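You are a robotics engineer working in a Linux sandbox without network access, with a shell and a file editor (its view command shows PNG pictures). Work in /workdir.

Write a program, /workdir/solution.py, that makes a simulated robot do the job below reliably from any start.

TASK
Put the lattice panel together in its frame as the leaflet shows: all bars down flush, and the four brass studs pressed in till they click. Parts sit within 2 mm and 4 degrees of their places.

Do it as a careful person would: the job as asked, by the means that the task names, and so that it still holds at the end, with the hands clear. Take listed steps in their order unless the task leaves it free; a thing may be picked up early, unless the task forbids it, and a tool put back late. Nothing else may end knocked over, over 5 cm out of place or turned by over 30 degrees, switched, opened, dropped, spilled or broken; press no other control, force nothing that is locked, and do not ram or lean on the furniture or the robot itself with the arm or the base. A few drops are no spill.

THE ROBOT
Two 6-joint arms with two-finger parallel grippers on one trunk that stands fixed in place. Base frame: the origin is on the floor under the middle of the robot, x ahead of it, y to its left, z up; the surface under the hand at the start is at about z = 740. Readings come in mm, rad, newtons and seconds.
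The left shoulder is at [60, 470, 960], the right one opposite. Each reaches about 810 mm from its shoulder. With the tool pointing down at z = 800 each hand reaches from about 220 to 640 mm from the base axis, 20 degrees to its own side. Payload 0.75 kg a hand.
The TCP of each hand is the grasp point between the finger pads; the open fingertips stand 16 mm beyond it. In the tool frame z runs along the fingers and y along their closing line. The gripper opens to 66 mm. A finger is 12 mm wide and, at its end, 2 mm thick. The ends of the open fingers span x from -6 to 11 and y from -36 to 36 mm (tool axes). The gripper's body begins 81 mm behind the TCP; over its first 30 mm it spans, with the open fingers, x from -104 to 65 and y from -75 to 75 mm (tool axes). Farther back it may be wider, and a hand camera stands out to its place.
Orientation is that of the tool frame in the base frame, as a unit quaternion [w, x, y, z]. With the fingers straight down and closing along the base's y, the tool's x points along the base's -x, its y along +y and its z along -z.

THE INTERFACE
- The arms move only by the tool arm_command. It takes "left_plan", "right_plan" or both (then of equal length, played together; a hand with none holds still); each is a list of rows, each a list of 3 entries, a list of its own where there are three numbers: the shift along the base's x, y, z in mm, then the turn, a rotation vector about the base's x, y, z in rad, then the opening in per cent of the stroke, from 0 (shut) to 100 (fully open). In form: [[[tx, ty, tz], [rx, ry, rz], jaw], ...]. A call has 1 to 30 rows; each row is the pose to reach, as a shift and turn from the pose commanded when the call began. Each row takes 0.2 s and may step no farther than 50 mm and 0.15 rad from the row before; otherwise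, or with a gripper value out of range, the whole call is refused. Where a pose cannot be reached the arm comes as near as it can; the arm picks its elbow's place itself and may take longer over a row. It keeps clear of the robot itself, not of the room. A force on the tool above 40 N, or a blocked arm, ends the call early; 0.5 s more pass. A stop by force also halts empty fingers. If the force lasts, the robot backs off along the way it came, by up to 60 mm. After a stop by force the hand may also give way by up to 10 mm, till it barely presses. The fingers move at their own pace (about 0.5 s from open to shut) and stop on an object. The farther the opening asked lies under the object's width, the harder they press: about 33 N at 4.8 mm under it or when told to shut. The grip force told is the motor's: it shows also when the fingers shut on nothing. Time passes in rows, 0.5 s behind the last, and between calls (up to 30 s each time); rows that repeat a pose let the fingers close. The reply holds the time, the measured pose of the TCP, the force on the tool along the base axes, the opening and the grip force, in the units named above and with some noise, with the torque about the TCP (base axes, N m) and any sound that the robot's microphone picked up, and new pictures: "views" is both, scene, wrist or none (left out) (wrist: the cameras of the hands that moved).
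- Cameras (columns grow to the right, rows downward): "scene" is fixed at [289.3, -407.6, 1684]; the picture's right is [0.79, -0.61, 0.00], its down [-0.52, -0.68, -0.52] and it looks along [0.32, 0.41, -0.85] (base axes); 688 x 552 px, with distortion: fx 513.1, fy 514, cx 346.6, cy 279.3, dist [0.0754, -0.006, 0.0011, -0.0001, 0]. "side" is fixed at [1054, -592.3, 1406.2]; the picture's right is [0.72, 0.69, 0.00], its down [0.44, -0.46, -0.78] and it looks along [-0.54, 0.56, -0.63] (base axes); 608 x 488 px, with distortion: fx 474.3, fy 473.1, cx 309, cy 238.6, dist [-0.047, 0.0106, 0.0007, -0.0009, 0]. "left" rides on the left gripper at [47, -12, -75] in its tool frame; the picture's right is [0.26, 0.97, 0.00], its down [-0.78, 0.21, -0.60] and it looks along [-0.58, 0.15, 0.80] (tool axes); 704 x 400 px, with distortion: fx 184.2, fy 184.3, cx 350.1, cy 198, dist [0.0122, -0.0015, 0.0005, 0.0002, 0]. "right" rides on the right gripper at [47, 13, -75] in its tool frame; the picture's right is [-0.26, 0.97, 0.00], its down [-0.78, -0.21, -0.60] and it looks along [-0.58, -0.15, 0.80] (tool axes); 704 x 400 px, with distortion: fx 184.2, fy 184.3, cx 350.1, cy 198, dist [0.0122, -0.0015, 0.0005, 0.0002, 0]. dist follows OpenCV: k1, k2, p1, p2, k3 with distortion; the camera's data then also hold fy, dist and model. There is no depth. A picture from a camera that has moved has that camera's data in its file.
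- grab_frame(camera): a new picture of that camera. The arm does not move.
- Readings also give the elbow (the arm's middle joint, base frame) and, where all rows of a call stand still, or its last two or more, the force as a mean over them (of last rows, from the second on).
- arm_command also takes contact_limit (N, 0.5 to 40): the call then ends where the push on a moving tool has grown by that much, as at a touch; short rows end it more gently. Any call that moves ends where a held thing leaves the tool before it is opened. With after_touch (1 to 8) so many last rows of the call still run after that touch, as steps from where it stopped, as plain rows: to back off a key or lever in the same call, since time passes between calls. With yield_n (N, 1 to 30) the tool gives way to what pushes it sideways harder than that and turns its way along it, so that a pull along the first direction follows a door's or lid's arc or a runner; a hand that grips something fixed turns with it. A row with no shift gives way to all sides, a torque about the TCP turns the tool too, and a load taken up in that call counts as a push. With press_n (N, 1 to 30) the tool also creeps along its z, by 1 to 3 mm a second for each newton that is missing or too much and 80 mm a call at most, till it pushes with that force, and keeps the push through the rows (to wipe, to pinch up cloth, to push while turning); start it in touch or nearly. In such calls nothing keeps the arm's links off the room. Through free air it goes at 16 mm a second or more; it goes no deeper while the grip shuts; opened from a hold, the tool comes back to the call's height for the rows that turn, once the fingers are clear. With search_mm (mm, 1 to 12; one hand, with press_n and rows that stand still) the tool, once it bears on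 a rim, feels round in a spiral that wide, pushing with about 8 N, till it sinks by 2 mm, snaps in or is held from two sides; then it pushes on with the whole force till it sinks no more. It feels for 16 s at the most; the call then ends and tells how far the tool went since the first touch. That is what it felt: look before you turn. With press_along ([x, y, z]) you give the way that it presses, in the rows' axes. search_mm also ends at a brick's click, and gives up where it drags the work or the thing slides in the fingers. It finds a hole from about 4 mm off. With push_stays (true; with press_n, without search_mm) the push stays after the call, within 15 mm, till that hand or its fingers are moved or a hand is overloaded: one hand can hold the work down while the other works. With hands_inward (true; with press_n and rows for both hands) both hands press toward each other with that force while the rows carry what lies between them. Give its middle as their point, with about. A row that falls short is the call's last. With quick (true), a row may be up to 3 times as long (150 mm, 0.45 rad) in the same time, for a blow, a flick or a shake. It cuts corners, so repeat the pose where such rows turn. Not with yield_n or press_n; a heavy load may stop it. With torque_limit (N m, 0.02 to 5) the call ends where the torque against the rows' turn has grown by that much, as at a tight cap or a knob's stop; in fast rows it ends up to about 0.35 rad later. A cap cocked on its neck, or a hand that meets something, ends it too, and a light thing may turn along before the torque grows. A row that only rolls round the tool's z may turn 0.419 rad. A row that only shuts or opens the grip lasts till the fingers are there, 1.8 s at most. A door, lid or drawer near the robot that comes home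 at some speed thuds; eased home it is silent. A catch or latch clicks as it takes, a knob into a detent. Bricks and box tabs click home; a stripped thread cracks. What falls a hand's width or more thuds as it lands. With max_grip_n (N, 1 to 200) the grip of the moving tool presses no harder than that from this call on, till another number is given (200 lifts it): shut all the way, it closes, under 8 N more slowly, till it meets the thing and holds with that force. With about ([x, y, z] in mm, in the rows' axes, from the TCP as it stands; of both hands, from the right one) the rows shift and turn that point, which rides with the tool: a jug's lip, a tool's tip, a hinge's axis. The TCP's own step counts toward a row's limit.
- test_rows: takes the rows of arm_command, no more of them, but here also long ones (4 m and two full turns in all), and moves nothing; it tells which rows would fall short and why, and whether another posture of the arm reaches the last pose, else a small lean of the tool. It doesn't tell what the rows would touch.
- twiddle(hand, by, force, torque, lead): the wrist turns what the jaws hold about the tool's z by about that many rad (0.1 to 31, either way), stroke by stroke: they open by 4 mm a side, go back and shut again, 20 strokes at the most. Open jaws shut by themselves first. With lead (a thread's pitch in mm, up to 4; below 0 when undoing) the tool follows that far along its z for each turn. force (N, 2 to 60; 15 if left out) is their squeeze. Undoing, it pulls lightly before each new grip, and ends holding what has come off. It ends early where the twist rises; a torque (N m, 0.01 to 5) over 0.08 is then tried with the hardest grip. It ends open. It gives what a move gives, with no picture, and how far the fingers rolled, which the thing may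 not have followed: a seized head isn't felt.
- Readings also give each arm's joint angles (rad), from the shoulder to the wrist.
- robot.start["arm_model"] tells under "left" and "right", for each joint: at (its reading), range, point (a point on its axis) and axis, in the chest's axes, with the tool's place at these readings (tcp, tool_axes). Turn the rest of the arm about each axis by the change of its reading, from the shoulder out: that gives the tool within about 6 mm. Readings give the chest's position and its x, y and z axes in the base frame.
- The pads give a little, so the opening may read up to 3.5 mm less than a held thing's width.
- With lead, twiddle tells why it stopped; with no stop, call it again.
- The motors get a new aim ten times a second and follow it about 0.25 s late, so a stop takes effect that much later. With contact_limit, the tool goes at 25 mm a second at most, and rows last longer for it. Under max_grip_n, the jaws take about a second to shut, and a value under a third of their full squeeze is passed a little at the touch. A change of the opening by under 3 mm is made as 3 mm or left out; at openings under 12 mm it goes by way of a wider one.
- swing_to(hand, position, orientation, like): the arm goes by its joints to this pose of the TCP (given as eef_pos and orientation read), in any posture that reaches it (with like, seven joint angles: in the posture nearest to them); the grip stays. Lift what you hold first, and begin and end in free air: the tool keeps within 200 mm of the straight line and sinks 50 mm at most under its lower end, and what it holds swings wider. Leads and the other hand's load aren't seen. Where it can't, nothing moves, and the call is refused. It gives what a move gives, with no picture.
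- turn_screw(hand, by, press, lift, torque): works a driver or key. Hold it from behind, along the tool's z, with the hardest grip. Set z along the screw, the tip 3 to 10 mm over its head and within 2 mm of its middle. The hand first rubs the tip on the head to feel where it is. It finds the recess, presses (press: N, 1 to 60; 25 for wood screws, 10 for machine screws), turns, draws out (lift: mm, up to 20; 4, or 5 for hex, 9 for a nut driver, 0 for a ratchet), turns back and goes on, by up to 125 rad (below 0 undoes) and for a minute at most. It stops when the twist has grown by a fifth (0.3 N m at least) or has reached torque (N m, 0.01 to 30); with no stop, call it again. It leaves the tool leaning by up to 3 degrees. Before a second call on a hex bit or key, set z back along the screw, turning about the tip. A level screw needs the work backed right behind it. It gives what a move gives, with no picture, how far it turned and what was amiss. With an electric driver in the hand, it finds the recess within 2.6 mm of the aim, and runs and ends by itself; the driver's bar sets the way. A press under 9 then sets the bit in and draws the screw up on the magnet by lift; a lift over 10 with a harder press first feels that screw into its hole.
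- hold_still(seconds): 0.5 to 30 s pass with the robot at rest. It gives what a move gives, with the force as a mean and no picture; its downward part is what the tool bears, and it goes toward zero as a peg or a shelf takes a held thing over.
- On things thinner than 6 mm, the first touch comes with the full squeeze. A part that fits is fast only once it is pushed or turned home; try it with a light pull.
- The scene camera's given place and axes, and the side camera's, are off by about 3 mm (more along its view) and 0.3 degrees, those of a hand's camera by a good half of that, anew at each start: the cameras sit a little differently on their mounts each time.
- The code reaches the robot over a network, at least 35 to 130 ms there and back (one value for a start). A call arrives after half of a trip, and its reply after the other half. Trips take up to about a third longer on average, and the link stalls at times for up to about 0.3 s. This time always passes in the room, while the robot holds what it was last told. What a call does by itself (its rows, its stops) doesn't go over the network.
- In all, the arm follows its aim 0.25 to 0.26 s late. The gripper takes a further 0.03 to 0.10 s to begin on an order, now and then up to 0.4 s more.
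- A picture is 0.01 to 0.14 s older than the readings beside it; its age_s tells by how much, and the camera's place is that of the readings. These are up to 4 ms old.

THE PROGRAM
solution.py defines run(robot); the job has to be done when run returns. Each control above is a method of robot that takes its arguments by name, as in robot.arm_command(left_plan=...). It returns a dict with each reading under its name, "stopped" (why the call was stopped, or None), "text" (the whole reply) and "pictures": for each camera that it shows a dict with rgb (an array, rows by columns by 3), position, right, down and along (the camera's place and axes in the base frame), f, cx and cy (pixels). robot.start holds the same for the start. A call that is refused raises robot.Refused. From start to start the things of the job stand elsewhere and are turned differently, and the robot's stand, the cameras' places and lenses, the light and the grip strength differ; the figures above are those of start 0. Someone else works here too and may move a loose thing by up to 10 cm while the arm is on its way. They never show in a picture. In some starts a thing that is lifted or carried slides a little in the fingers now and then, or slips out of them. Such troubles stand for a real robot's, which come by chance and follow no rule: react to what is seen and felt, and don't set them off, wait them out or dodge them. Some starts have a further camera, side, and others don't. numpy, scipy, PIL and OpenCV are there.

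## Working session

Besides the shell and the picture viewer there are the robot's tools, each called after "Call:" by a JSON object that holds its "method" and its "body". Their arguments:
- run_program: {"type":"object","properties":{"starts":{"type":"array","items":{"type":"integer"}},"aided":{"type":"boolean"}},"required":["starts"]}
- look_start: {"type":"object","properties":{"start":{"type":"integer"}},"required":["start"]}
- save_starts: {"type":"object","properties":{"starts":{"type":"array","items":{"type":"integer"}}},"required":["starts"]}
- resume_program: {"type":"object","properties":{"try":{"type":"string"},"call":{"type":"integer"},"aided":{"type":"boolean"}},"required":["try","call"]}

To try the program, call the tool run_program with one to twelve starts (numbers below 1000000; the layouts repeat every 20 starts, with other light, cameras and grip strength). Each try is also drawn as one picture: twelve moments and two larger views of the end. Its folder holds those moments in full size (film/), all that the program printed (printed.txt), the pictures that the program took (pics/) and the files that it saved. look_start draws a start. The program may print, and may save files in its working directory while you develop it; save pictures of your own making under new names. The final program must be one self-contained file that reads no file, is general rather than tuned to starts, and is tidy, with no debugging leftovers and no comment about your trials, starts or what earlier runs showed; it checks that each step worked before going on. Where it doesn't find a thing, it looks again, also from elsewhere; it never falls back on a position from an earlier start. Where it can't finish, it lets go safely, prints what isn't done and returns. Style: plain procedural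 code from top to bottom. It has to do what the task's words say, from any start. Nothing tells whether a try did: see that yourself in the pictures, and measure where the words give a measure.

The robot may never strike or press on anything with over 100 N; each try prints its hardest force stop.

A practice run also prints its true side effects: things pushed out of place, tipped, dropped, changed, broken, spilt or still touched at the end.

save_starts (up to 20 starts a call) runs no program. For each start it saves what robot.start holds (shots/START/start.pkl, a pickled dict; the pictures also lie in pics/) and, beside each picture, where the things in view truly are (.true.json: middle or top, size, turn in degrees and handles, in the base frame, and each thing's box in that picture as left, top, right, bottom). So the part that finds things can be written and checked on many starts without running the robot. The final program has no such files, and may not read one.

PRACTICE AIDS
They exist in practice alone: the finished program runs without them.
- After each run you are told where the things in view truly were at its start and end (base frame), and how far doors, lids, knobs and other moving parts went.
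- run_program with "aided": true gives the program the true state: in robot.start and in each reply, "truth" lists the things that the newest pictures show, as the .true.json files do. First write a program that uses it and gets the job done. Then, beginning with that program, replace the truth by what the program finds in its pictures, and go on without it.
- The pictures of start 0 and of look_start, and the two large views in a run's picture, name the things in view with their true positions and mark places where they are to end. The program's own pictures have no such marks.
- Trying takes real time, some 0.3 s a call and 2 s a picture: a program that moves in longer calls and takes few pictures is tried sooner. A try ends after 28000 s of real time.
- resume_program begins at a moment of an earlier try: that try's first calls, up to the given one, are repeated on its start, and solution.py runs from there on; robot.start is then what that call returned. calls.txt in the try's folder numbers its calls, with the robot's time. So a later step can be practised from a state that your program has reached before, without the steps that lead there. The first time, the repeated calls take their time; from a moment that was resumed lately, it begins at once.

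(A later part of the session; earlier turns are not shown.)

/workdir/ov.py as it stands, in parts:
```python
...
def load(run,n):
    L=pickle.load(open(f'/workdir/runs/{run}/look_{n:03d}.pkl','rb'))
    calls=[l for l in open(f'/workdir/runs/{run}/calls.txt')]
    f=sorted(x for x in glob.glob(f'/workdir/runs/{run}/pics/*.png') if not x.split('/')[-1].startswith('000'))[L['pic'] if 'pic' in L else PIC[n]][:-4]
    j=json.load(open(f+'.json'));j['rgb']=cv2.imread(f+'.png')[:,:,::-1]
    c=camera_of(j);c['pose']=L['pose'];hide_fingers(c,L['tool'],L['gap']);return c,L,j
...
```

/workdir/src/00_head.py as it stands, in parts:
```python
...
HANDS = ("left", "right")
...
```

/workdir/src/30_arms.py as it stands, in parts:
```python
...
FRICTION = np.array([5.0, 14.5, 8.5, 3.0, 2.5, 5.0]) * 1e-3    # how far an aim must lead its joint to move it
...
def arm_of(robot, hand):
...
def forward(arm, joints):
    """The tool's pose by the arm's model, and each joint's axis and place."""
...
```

View /workdir/start0/pics/000_scene.png

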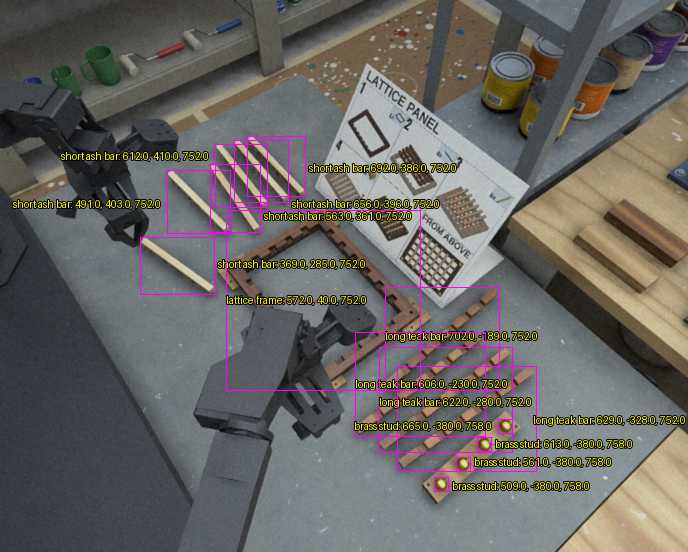

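```bash
cd /workdir && awk '/TAKE call 165/,/SURVEY call 344/' runs/021_start0/trace.txt | cut -c1-230
```

```text
TAKE call 165 t 269 short [564.2 368.8 752. ] left side k=2 lean=25 head=180 strain 0.4
  look 167 l m0.81/1371 shift 0.6 4 | m0.83/209 x 0.9 y [-0.5  0.3] z [0. 0.] F [-6.1 -1.1 -0.2]
  settle 1 True [-0.2 -0.6  0.2 -0.2 -0.6  0.2]
  settle 1 True [ 1.1 -0.1 -0.8  1.1 -0.1 -0.8]
  took True 13.1
  TO [574.   26.8] True strain inf
  look 177 l m0.85/1616 shift 0.4 4 held m0.79/43 grip p [ 1.2 -0.1  0.5] r [-0.  1.  0.] | m0.79/43 x 1.6 y [-2.6 -3.5] z [35.  36.4] F [-4.1  5.1 -1.1]
  settle 4 True [ 0.   0.5 -1.1  0.   0.7 -1.1]
  moved True x -1.8 y [0.4 0.4] z [30.1  8.4]
  moved True x -1.4 y [-0.   0.4] z [30.6  8.4]
  settle 5 True [-0.5 -0.4  5.3 -0.5 -0.4  5.3]
  moved True x -2.7 y [-0.8  0.7] z [12.1 11. ]
  look 191 l m0.83/1395 shift 0.2 2 held m0.76/38 grip p [-0.2 -0.1  1.1] r [ 0. 30.  1.] | m0.76/38 x -1.3 y [-1.1  0.6] z [17.9 10. ] F [-8.6 13.  10.4]
  refit m0.76/37 x -1.4 y [-1.1  0.6] z [18.9  9.9]
  DIP AGAIN 0.7
  settle 3 True [-0.2 -0.6 -0.9 -0.2 -0.8 -0.8]
  moved True x -2.7 y [0.1 0.6] z [28.9  7.8]
  moved True x -2.5 y [-1.3  0.4] z [29.7  7.8]
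  settle 1 True [-0.  -0.7  4.2 -0.  -0.7  4.2]
  moved True x -3.5 y [-0.3  0.9] z [10.9 10.7]
  look 201 l m0.82/1440 shift 0.5 2 held m0.48/50 grip p [-1.4 -0.1  1.6] r [ 1. 68.  2.] | m0.48/50 x -1.9 y [-0.6  0.7] z [17.   9.8] F [-5.1  9.6 10.2]
  refit m0.62/52 x -2.2 y [-0.8  0.7] z [21.3  9.7]
  LOWER FAILED call 202 13.1
SET ASIDE
  TO [395.2 -52.5] False strain 0.1
  look 205 l m0.86/1126 shift 0.3 1 held m0.72/60 grip p [-0.6 -0.   1.6] r [ 0. 95. -0.] | m0.72/60 x 0.5 y [2. 1.] z [36.6 36.2] F [ 0.6 -0.1  0.1]
  settle 2 True [ 1.   0.6 -1.7  1.   0.4 -3. ]
  lowered True call 212
TAKE call 212 t 342 short [395.2 -52.5 752. ] left side k=2 lean=20 head=180 strain 0.1
  look 214 l m0.87/1408 shift 0.8 2 | m0.73/210 x -1.9 y [ 0.2 -0.6] z [0. 0.] F [-2.   2.5 -0.3]
  settle 1 True [-0.8  0.1  1.  -0.8  0.1  1. ]
  settle 1 True [ 0.3 -0.8  0.8  0.3 -0.8  0.8]
  took True 13.1
  TO [574.   26.8] True strain 4.7
  look 224 l m0.86/1598 shift 0.3 2 held m0.52/60 grip p [0.  0.  0.1] r [0. 2. 0.] | m0.52/60 x 0.3 y [ 0.2 -0.5] z [33.  33.6] F [ 4.8 -5.3 -1. ]
  settle 5 False [ 1.3  1.  -1.4  1.3  1.9 -2.6]
  moved True x -2.0 y [0.4 0.7] z [30.2  8.7]
  moved True x -1.0 y [-0.6  0.7] z [29.9  8.5]
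  settle 1 True [ 1.2 -0.7  3.6  1.2 -0.7  3.6]
  moved True x -0.2 y [0.  0.6] z [4.1 4.7]
  look 235 l m0.83/1395 shift 0.3 1 held m0.90/42 grip p [-0.7 -0.1 -0.2] r [ 0. 26.  1.] | m0.90/42 x 0.3 y [-0.2  0.5] z [7.8 3.4] F [-4.8  9.   1.3]
  refit m0.90/42 x 0.0 y [-0.3  0.4] z [8.5 3.1]
  lowered True call 238
  look 239 l m0.85/1749 shift 0.2 1 | m0.82/118 x -0.4 y [-1.7 -0.2] z [0. 0.] F [ 0.4  0.5 -1.5]
  refit m0.87/115 x 0.1 y [-0.7 -0.2] z [2.3 1.2]
  home
TAKE call 239 t 380 short [493.5 410.7 752. ] left side k=2 lean=10 head=180 strain 0.3
  look 241 l m0.71/923 shift 0.4 1 | m0.90/222 x 1.0 y [-0.1  1.2] z [0. 0.] F [ 1.8 -0.1 -1. ]
  settle 1 True [-0.8 -0.4 -0.1 -0.8 -0.4 -0.1]
  settle 2 True [ 0.7 -0.3 -0.8  0.7 -0.3 -0.8]
  took True 13.1
  TO [574.   68.8] True strain 2.2
  look 252 l m0.83/1680 shift 0.6 2 held m0.54/70 grip p [0.9 0.  0.8] r [ 0. -1.  0.] | m0.54/70 x 1.4 y [-0.9 -1.9] z [37.1 38. ] F [-4.6  5.7 -0.3]
  settle 5 False [ 1.7 -1.5 -2.1  1.8 -1.9 -3.3]
  moved True x -0.4 y [1.3 0.5] z [26.7  6.9]
  moved True x -0.4 y [0.2 0.5] z [26.9  6.8]
  settle 0 True [0.1 0.3 2.9 0.1 0.3 2.9]
  moved True x 0.1 y [-1.   0.1] z [0.8 2.5]
  look 262 l m0.83/1528 shift 0.4 2 held m0.94/54 grip p [ 0.8 -0.   1.2] r [-0. -4. -1.] | m0.94/54 x 0.2 y [-0.1  0.5] z [0.4 2.9] F [-1.5  4.8  0. ]
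  refit m0.98/50 x 0.1 y [-0.1  0.4] z [0.7 2.6]
  lowered True call 265
  look 266 l m0.86/1674 shift 0.7 2 | m0.96/116 x -0.3 y [0.2 0.1] z [0. 0.] F [-1.3  0.5 -0.6]
  refit m0.96/115 x -0.1 y [0.1 0.1] z [-0.3  0.3]
  home
TAKE call 266 t 420 short [613.8 419.1 752. ] left side k=2 lean=5 head=180 strain 0.3
  look 268 l m0.72/948 shift 0.7 3 | m0.87/224 x -0.0 y [-0.4  0.7] z [0. 0.] F [-5.9 -0.3 -2.2]
  settle 1 True [ 1.5 -0.4 -2.2  1.5 -0.4 -2.2]
  settle 3 True [-0.3  0.4 -1.  -0.3  0.4 -1. ]
  took True 12.9
  TO [573.9 110.8] True strain 0.8
  look 280 l m0.74/1750 shift 0.4 4 held m0.38/91 grip p [-0.5  0.9 -1. ] r [5. 2. 1.] | m0.38/91 x 2.7 y [-0.8 -2. ] z [34.  35.8] F [-3.   2.5 -1.4]
  refit m0.46/91 x 6.6 y [-0.3 -1.5] z [37.6 40. ]
  settle 1 True [ 0.2 -0.2 -2.4  0.2 -0.6 -2.8]
  moved True x -0.1 y [1.5 0.7] z [24.8  4.7]
  moved True x 0.1 y [-0.1  0.8] z [26.1  4.7]
  settle 0 True [-0.   0.   2.1 -0.   0.   2.1]
  moved True x 0.5 y [0.7 1.3] z [2.7 3.6]
  look 286 l m0.77/1469 shift 0.3 2 held m0.84/61 grip p [-0.   0.   1.5] r [0. 6. 0.] | m0.84/61 x 0.2 y [-0.3  0.5] z [5.7 5.7] F [ 3.8 -0.8  0.6]
  refit m0.85/61 x 0.2 y [0.1 0.5] z [8.  5.8]
  lowered True call 289
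  look 290 l m0.76/1849 shift 0.4 1 | m0.96/162 x -0.3 y [ 0.1 -0.1] z [0. 0.] F [ 6.8 -6.8 -1.1]
  refit m0.96/157 x -0.3 y [ 0.1 -0.1] z [-0.3 -0. ]
  home
TAKE call 290 t 457 short [371.1 293.1 752. ] left side k=-1 lean=5 head=-0 strain 0.6
  look 292 l m0.94/309 shift 0.5 3 | m0.95/285 x 0.5 y [1.  0.7] z [0. 0.] F [-1.5  1.9 -0.8]
  settle 1 True [-0.9 -0.6  0.1 -0.9 -0.6  0.1]
  settle 3 True [ 0.  -0.4 -0.3  0.  -0.4 -0.3]
  took True 13.1
  TO [573.8 152.8] True strain 1.7
  look 304 l m0.68/1716 shift 0.6 2 held m0.40/135 grip p [ 0.7  0.2 -0.1] r [ 2. -2.  3.] | m0.40/135 x -1.7 y [1.6 0.8] z [36.9 35.7] F [-4.   2.1  0. ]
  refit m0.51/136 x -2.4 y [-0.2  1.6] z [43.8 34.3]
  settle 5 True [-1.  -1.1 -1.1 -1.  -0.5 -0.7]
  moved True x 2.8 y [-1.  -1.3] z [10.6 31.8]
  moved True x 3.0 y [-1.5 -0.3] z [ 8.3 30.6]
  settle 5 True [ 0.2 -0.6  5.6  0.2 -0.6  5.6]
  moved True x 4.3 y [-1.5 -0.9] z [14.3 15.1]
  look 319 l m0.65/1542 shift 1.8 3 held m0.62/128 grip p [-0.4 -0.1  1.9] r [ -1. -23.   0.] | m0.62/128 x 2.4 y [-0.3 -1.4] z [11.  15.7] F [-11.3   8.8  16.7]
  refit m0.63/132 x 2.4 y [-0.2 -1.6] z [10.6 17. ]
  DIP AGAIN 0.7
  settle 4 True [-0.8 -0.1 -1.5 -0.8  0.2 -1. ]
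  moved True x 2.0 y [-0.4 -0.8] z [ 5.9 26.9]
  moved True x -1.3 y [-0.3  0. ] z [ 4.2 25.1]
  settle 0 True [-0.  -0.9  1.1 -0.  -0.9  1.1]
  moved True x -1.4 y [-1.1 -0. ] z [9.2 8.8]
  look 329 l m0.66/1547 shift 1.3 4 held m0.74/121 grip p [ 0.1 -0.2  1.6] r [ -1. -36.  -3.] | m0.74/121 x 0.3 y [-0.3 -0.7] z [10.2  4.9] F [-5.6  4.9  3.8]
  refit m0.78/130 x 0.5 y [-0.3 -0.4] z [10.6  2.6]
  DIP AGAIN -0.7
  settle 3 True [ 0.3 -0.  -1.4  0.3  0.1 -1.8]
  moved True x 2.5 y [-0.5  0. ] z [ 5.  25.2]
  moved True x -0.5 y [-0.7  0.1] z [ 4.2 24.5]
  settle 0 True [-0.   0.7  0.5 -0.   0.7  0.5]
  moved True x 0.0 y [-0.8  0.5] z [8.  8.2]
  look 338 l m0.68/1430 shift 0.4 2 held m0.82/110 grip p [ 0.9 -0.3  1.4] r [ -1. -88.  -5.] | m0.82/110 x 0.6 y [-0.6  0.1] z [10.8  2.3] F [-3.4  6.3  3.7]
  refit m0.79/112 x 0.7 y [-0.5 -0.1] z [10.7  2.2]
  LOWER FAILED call 339 13.1
SET ASIDE
  TO [395.2 -52.5] False strain 0.0
   STOPPED call 340 stopped in row 14 (left hand): the arm was blocked; the commanded pose is now the measured one
  TRAVEL FAILED
  LOWER FAILED call 341 18.0
SURVEY call 344 [0, 1, 0]
```

```bash
cd /workdir && awk '/TAKE call 504/,/TAKE call 651/' runs/021_start0/trace.txt | cut -c1-230; echo; grep -n "TAKE" runs/020_start1/trace.txt | cut -c1-200
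```

```text
TAKE call 504 t 935 short [393.4  95.9 752. ] right side k=-2 lean=20 head=-0 strain 0.1
  look 506 r m0.67/1398 shift 0.9 1 | m0.72/212 x 0.1 y [ 0.1 -0.9] z [0. 0.] F [-1.4 -1.1 -0.4]
  settle 0 True [-1.5  0.1 -2.7 -1.5  0.1 -2.7]
  settle 2 True [-0.4  0.8 -0.8 -0.4  0.8 -0.8]
  took True 13.1
  TO [574.1 -15.2] True strain 3.7
  look 516 r m0.62/1741 shift 0.5 3 held m0.66/58 grip p [ 0.9 -0.1  0.7] r [ 0. 15. -1.] | m0.66/58 x -0.6 y [-0.1 -1.9] z [35.7 35.8] F [ 0.3 -0.7 -1. ]
  settle 5 True [-1.1 -0.2 -3.6 -1.1 -0.7 -2.6]
  moved True x 3.3 y [0.3 0.4] z [ 8.6 29.4]
  moved True x 2.7 y [ 0.4 -1.5] z [ 8.6 29.6]
  settle 1 True [ 0.7 -0.2  5.   0.7 -0.2  5. ]
  moved True x 4.5 y [1.6 0.1] z [12.  12.2]
  look 527 r m0.59/1569 shift 1.0 2 held m0.69/54 grip p [ 0.8 -0.   0.5] r [-0. 23. -1.] | m0.69/54 x 4.1 y [ 0.5 -0.6] z [11.4 13.2] F [ 1.5 -0.6  7.7]
  refit m0.68/53 x 3.8 y [ 0.5 -0.9] z [11.6 11.9]
  DIP AGAIN 0.7
  settle 5 True [-0.8 -0.3 -4.1 -0.8 -0.3 -2.9]
  moved True x 3.0 y [0.2 0. ] z [ 8.1 29.1]
  moved True x 3.1 y [ 0.2 -0.8] z [ 8.  28.9]
  settle 4 True [ 0.3 -0.7  4.8  0.3 -0.7  4.8]
  moved True x 4.3 y [1.4 0.6] z [10.1  9.8]
  look 542 r m0.59/1562 shift 1.1 2 held m0.35/51 grip p [ 0.7 -0.   0.6] r [-1. 16. -2.] | m0.35/51 x 4.4 y [1.5 1.1] z [10.2  9.6] F [-4.6 -7.3 10.7]
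  refit m0.67/54 x 3.2 y [ 0.2 -0.3] z [ 8.6 27.1]
  LOWER FAILED call 543 13.1
SET ASIDE
  TO [393.4  95.9] False strain 0.1
  look 546 r m0.68/1155 shift 0.4 5 held m0.52/65 grip p [-0.7 -0.1  1. ] r [ -0. 122.  -1.] | m0.52/65 x -2.1 y [ 1.2 -0.4] z [34.  36.2] F [-1.1 -1.5 -0.4]
  settle 4 True [ 0.   0.5 -2.1  0.   0.7 -1.6]
  lowered True call 555
SURVEY call 555 [0, 1, 0]
  refit m0.56/111
  found fr(574,48,-90) ho(590,-372,0) st(513,-372,0) st(565,-374,0) st(618,-375,0) st(669,-371,0) sh(393,96,90) sh(306,325,100)
TAKE call 557 t 1016 short [393.4  95.9 752. ] right side k=-2 lean=25 head=-0 strain 0.1
  look 559 r m0.69/1344 shift 0.4 1 | m0.61/187 x -3.6 y [-0.2  0.3] z [0. 0.] F [-3.7 -4.  -0.1]
  settle 0 True [-0.4  0.4 -2.4 -0.4  0.4 -2.4]
  settle 5 True [ 0.5 -0.7  0.   0.5 -0.7  0. ]
  took True 13.1
  TO [574.1 -15.2] True strain 4.6
  look 572 r m0.75/1760 shift 0.8 3 held m0.56/57 grip p [-0.3  0.1  0.2] r [ 0.  4. -0.] | m0.56/57 x -1.0 y [-1.  -2.9] z [36.4 35.7] F [ 0.5 -0.7 -1.1]
  settle 2 True [-0.2  0.1 -2.5 -0.2  0.3 -2. ]
  moved True x 2.3 y [-0.  -0.1] z [ 8.1 28.3]
  moved True x 2.1 y [-0.2 -1.4] z [ 8.1 28.9]
  settle 5 True [ 0.1 -1.4  4.3  0.1 -1.4  4.3]
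  moved True x 3.5 y [ 0.  -0.9] z [10.6 10.5]
  look 584 r m0.75/1513 shift 0.4 1 held m0.52/54 grip p [-1.4  0.2  1. ] r [-0. 44. -2.] | m0.52/54 x 2.1 y [ 0.2 -1.1] z [ 9.9 18.7] F [-2.3 -4.8 11.2]
  refit m0.66/53 x 2.8 y [ 0.2 -1.2] z [ 9.4 21.6]
  DIP AGAIN 0.7
  settle 1 True [-0.1 -0.6 -1.4 -0.1 -0.5 -0.4]
  moved True x 2.0 y [ 0.2 -0.5] z [ 7.9 28.6]
  moved True x 1.4 y [ 0.3 -1.8] z [ 8.  28.8]
  settle 5 True [ 0.3 -1.8  4.6  0.3 -1.8  4.6]
  moved True x 2.8 y [ 0.4 -1.3] z [10.6  9.8]
  look 596 r m0.76/1533 shift 0.1 1 held m0.56/61 grip p [-2.   0.2  1.9] r [-0. 97. -2.] | m0.56/61 x 1.5 y [ 0.3 -1.3] z [10.3 17.7] F [-2.4 -4.9  9.8]
  refit m0.62/55 x 2.2 y [ 0.3 -1.4] z [ 9.5 20.2]
  LOWER FAILED call 597 13.1
SET ASIDE
  TO [393.4  95.9] False strain 0.1
  look 600 r m0.69/1138 shift 0.5 2 held m0.78/59 grip p [-1.3  0.1  1.4] r [ -0. 119.  -0.] | m0.78/59 x -1.6 y [2.  2.2] z [34.5 33. ] F [-1.3 -1.4  0.2]
  settle 5 True [-1.2  0.1 -3.2 -1.2  0.3 -1.6]
  lowered True call 610
TAKE call 610 t 1094 short [393.4  95.9 752. ] right side k=-2 lean=30 head=-0 strain 0.2
  look 612 r m0.71/1315 shift 0.4 0 | m0.64/179 x 0.2 y [ 0.1 -0.9] z [0. 0.] F [-0.5 -0.6 -1.1]
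  settle 1 True [-1.   1.  -2.4 -1.   1.  -2.4]
  settle 2 True [ 0.1 -0.4 -0.8  0.1 -0.4 -0.8]
  took True 13.2
  TO [574.1 -15.2] True strain inf
  look 623 r m0.77/1718 shift 0.9 2 held m0.79/43 grip p [0.3 0.1 0.7] r [ 0. -4.  0.] | m0.79/43 x -1.8 y [-1.3 -2.2] z [36.  32.7] F [ 0.8  1.5 -2. ]
  settle 5 True [-1.9 -0.5 -3.1 -1.9  0.2 -1.1]
  moved True x 2.7 y [ 0.2 -0.4] z [ 8.3 29.5]
  moved True x 2.6 y [ 0.1 -1.1] z [ 8.1 30.4]
  settle 5 True [ 0.4 -0.9  5.2  0.4 -0.9  5.2]
  moved True x 4.6 y [ 0.3 -0.9] z [10.5 11.5]
  look 638 r m0.75/1449 shift 0.5 1 held m0.58/43 grip p [-0.3  0.1  2.1] r [-0. 21. -1.] | m0.58/43 x 3.0 y [ 0.4 -1. ] z [10.8 17.5] F [-3.9 -6.1 11.6]
  refit m0.74/43 x 3.9 y [ 0.3 -0.8] z [ 9.5 25.7]
  LOWER FAILED call 639 13.1
SET ASIDE
  TO [393.4  95.9] False strain 0.1
  look 642 r m0.72/962 shift 0.4 1 held m0.87/47 grip p [0.1 0.1 1.5] r [ 0. 52.  1.] | m0.87/47 x -0.8 y [0.6 0.1] z [34. 29.] F [ 0.9  0.4 -0.6]
  settle 4 True [ 0.4 -0.5 -2.2  0.4  0.2 -2.1]
  lowered True call 651
TAKE call 651 t 1154 short [393.4  95.9 752. ] right side k=-2 lean=20 head=-0 strain 0.1
```

```bash
cd /workdir && ls runs/021_start0 | head -30; ls runs/021_start0/film; python3 ov.py 021_start0 /tmp/o.png 1.4 2 - 235r 239r 252r 266r 290r 304r
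```

```text
calls.txt
drv.pkl
film
film.png
gaps.pkl
look_007.pkl
look_009.pkl
look_011.pkl
look_014.pkl
look_016.pkl
look_018.pkl
look_020.pkl
look_030.pkl
look_039.pkl
look_048.pkl
look_052.pkl
look_054.pkl
look_065.pkl
look_072.pkl
look_076.pkl
look_078.pkl
look_089.pkl
look_096.pkl
look_099.pkl
look_109.pkl
look_117.pkl
look_121.pkl
look_124.pkl
look_134.pkl
look_141.pkl
00_0s.png
01_51s.png
02_97s.png
03_169s.png
04_269s.png
05_412s.png
06_541s.png
07_685s.png
08_846s.png
09_1016s.png
10_1249s.png
11_1489s.png
```

View /tmp/o.png

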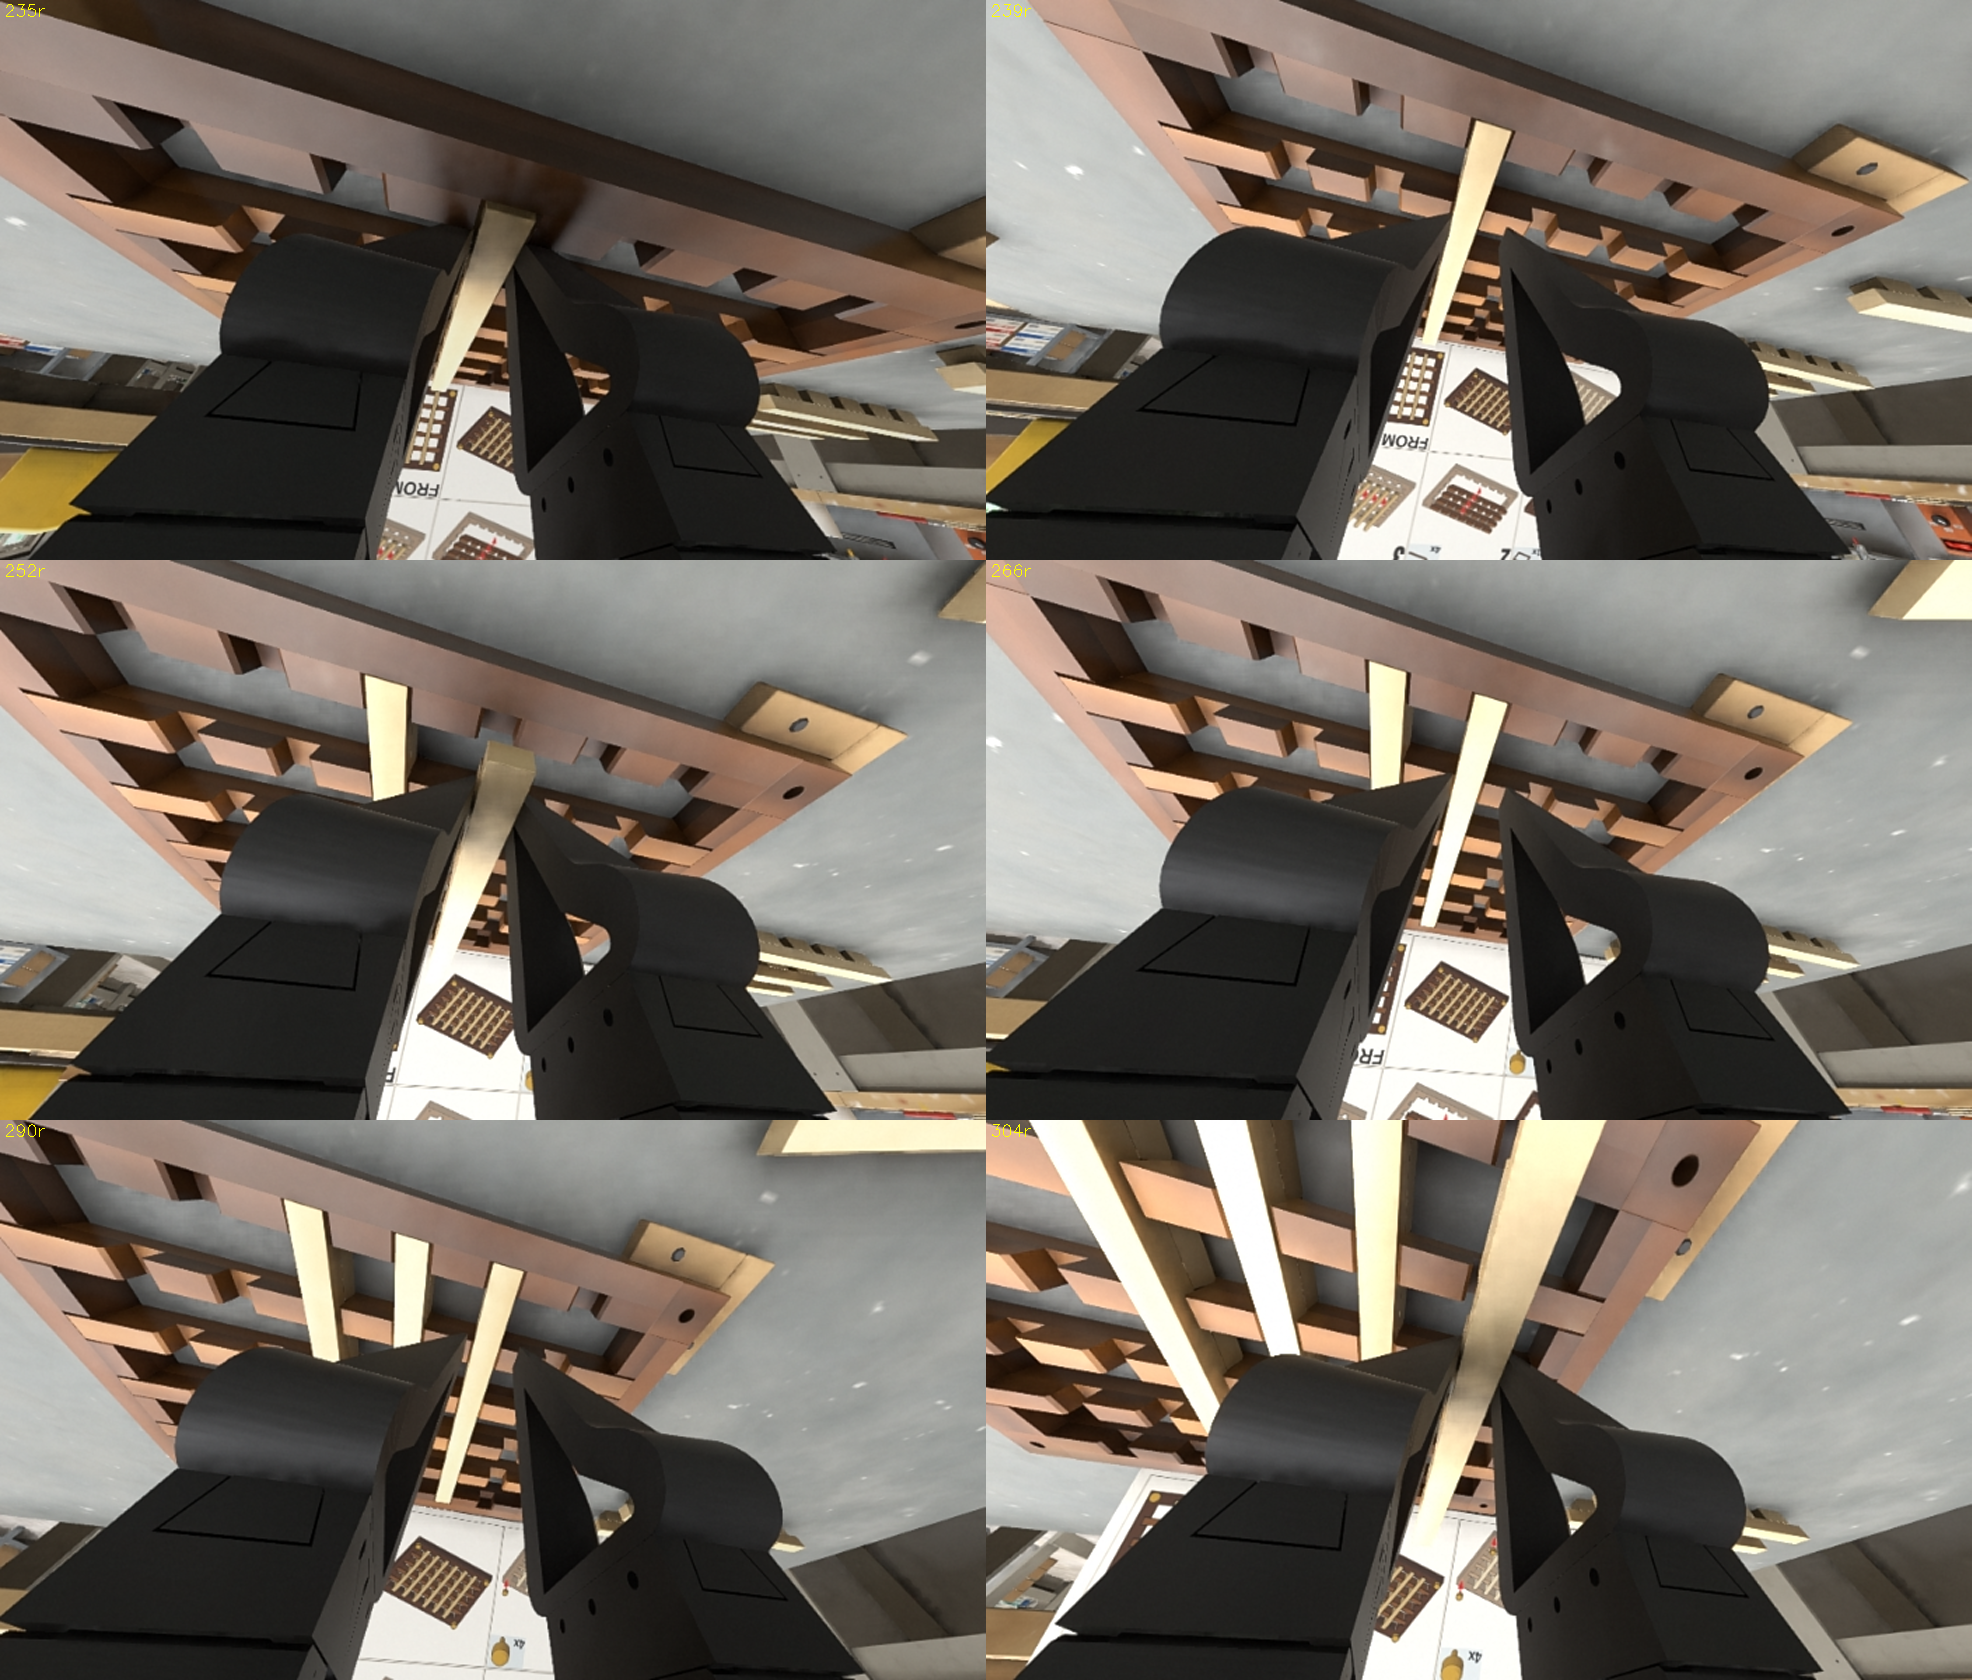

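```bash
cd /workdir && cat > an22.py <<'EOF'
exec(open('/workdir/dev.py').read())
class R: pass
rows=[]
for run in ['020_start1','021_start0','021_start3','019_start1']:
    s=run.split('start')[1]
    r=R();r.start=pickle.load(open(f'shots/{s}/start.pkl','rb'))
    arms={h:arm_of(r,h) for h in HANDS}
    D=pickle.load(open(f'runs/{run}/drv.pkl','rb'))
    for h in HANDS:
        arm=arms[h]
        A=[]
        for d in D:
            if d['h']!=h or not d['ok']: continue
            g=d['path'][-1];prev=d['path'][-2] if len(d['path'])>1 else d['before']
            pose,axes,places=forward(arm,g)
            lever=-np.cross(axes,0.75*places[4]+0.25*pose[:3,3]-places)[:,2]
            # error against the aim without lag
            e=d['after']-g+d['lag']
            A.append(np.r_[g-prev,e,lever,pose[2,3],d['n']])
        A=np.array(A);free=A[:,18]>790
        print(run,h,len(A),free.sum())
        for j in range(6):
            m=free&(np.abs(A[:,j])>FRICTION[j]*1.0)
            sg=np.sign(A[m,j]);L=A[m,12+j]
            M=np.c_[np.ones(m.sum()),L/400,sg,sg*np.abs(L)/400] if j in(1,2) else np.c_[np.ones(m.sum()),sg]
            c=np.linalg.lstsq(M,A[m,6+j]*1e3,rcond=None)[0]
            print('   j',j,m.sum(),'raw rms %.2f'%np.sqrt(np.mean((A[m,6+j]*1e3)**2)),'coef',c.round(1),'res %.2f'%np.std(A[m,6+j]*1e3-M@c),'lever range',L.min().round(),L.max().round())
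EOF
python3 an22.py
```

```text
020_start1 left 191 98
   j 0 38 raw rms 3.55 coef [1. 2.] res 3.03 lever range 0.0 0.0
   j 1 84 raw rms 5.01 coef [-4.7  6.2  7.4 -5.6] res 2.98 lever range 192.0 609.0
   j 2 65 raw rms 6.12 coef [ 25.1 -37.   -6.9   8.2] res 5.59 lever range 196.0 322.0
   j 3 76 raw rms 4.16 coef [-0.4 -0.5] res 4.10 lever range -17.0 22.0
   j 4 96 raw rms 5.73 coef [ 2.5 -1.6] res 4.95 lever range -14.0 31.0
   j 5 76 raw rms 4.26 coef [0.9 0. ] res 4.17 lever range -0.0 0.0
020_start1 right 206 122
   j 0 41 raw rms 3.49 coef [1.4 0.9] res 3.11 lever range -0.0 -0.0
   j 1 89 raw rms 5.12 coef [-6.8  6.3  9.  -7.8] res 3.88 lever range 192.0 616.0
   j 2 76 raw rms 7.77 coef [-13.7  26.    4.6  -5.4] res 6.19 lever range 234.0 327.0
   j 3 83 raw rms 3.53 coef [-0.8 -0.5] res 3.39 lever range -24.0 22.0
   j 4 111 raw rms 5.21 coef [-2.1 -0. ] res 4.75 lever range -24.0 34.0
   j 5 79 raw rms 4.74 coef [ 0.9 -1.2] res 4.47 lever range -0.0 0.0
021_start0 left 263 99
   j 0 54 raw rms 2.62 coef [0.7 1.2] res 2.32 lever range 0.0 0.0
   j 1 95 raw rms 3.81 coef [ 0.8  1.  11.1 -8.8] res 2.34 lever range 191.0 600.0
   j 2 75 raw rms 3.51 coef [-12.1  19.6   5.1  -6. ] res 3.01 lever range 224.0 311.0
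   j 3 79 raw rms 3.37 coef [-0.3 -0. ] res 3.36 lever range -29.0 22.0
   j 4 96 raw rms 3.46 coef [ 0.6 -0.9] res 3.31 lever range -8.0 18.0
   j 5 85 raw rms 3.76 coef [ 0.  -0.8] res 3.66 lever range -0.0 0.0
021_start0 right 423 121
   j 0 65 raw rms 3.88 coef [2.8 1.6] res 2.81 lever range -0.0 -0.0
   j 1 120 raw rms 7.15 coef [-2.3  6.3 10.8 -9.4] res 3.43 lever range 186.0 594.0
   j 2 87 raw rms 4.90 coef [ 43.4 -64.4  11.9 -19.1] res 3.84 lever range 231.0 304.0
   j 3 118 raw rms 6.88 coef [-2.6  0.3] res 6.39 lever range -26.0 19.0
   j 4 120 raw rms 7.38 coef [4.  0.3] res 6.15 lever range -4.0 22.0
   j 5 119 raw rms 7.64 coef [4.9 0. ] res 5.83 lever range -0.0 0.0
021_start3 left 247 88
   j 0 40 raw rms 3.83 coef [0.6 1.7] res 3.43 lever range 0.0 0.0
   j 1 76 raw rms 6.07 coef [  6.5  -2.5  20.1 -16.4] res 4.43 lever range 191.0 585.0
   j 2 56 raw rms 7.99 coef [-15.   21.9 -18.7  26.5] res 7.93 lever range 246.0 300.0
   j 3 82 raw rms 3.09 coef [-1.4 -0.6] res 2.70 lever range -22.0 3.0
   j 4 82 raw rms 4.13 coef [0.5 0. ] res 4.09 lever range -1.0 18.0
   j 5 77 raw rms 3.43 coef [-0.5 -0.7] res 3.30 lever range -0.0 0.0
021_start3 right 64 15
   j 0 8 raw rms 2.31 coef [0.3 1.4] res 1.78 lever range -0.0 -0.0
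   j 1 15 raw rms 6.49 coef [  5.   -0.6  17.9 -16.1] res 2.62 lever range 191.0 584.0
   j 2 9 raw rms 7.12 coef [ 252.2 -373.5  254.4 -383. ] res 4.47 lever range 264.0 302.0
   j 3 13 raw rms 5.33 coef [-3.7 -2.6] res 3.56 lever range -18.0 11.0
   j 4 15 raw rms 5.00 coef [ 3.4 -1.3] res 3.65 lever range -1.0 16.0
   j 5 14 raw rms 4.85 coef [ 1.4 -2. ] res 4.26 lever range -0.0 0.0
019_start1 left 55 23
   j 0 9 raw rms 2.73 coef [0.3 0.4] res 2.68 lever range 0.0 0.0
   j 1 18 raw rms 5.70 coef [-7.3  7.7  1.5 -1.2] res 4.41 lever range 192.0 600.0
   j 2 15 raw rms 9.36 coef [ 31.6 -43.8  -8.    5.8] res 8.68 lever range 199.0 313.0
   j 3 20 raw rms 3.66 coef [1.  0.9] res 3.32 lever range -16.0 22.0
   j 4 21 raw rms 6.99 coef [ 2.4 -1.6] res 6.62 lever range -10.0 18.0
   j 5 19 raw rms 4.54 coef [-0.9 -1.5] res 4.30 lever range -0.0 0.0
019_start1 right 51 17
   j 0 10 raw rms 2.02 coef [-0.7  1.2] res 1.24 lever range -0.0 -0.0
   j 1 15 raw rms 7.67 coef [-23.6  19.9 -12.6   9.8] res 5.90 lever range 189.0 595.0
   j 2 16 raw rms 17.93 coef [ 63.  -85.4 -70.7 100.4] res 16.50 lever range 246.0 315.0
   j 3 16 raw rms 3.70 coef [-2.1  0.7] res 2.66 lever range -25.0 13.0
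   j 4 15 raw rms 10.40 coef [-1.4  3.1] res 10.21 lever range -0.0 16.0
   j 5 17 raw rms 5.61 coef [0.6 0.2] res 5.57 lever range -0.0 0.0
```

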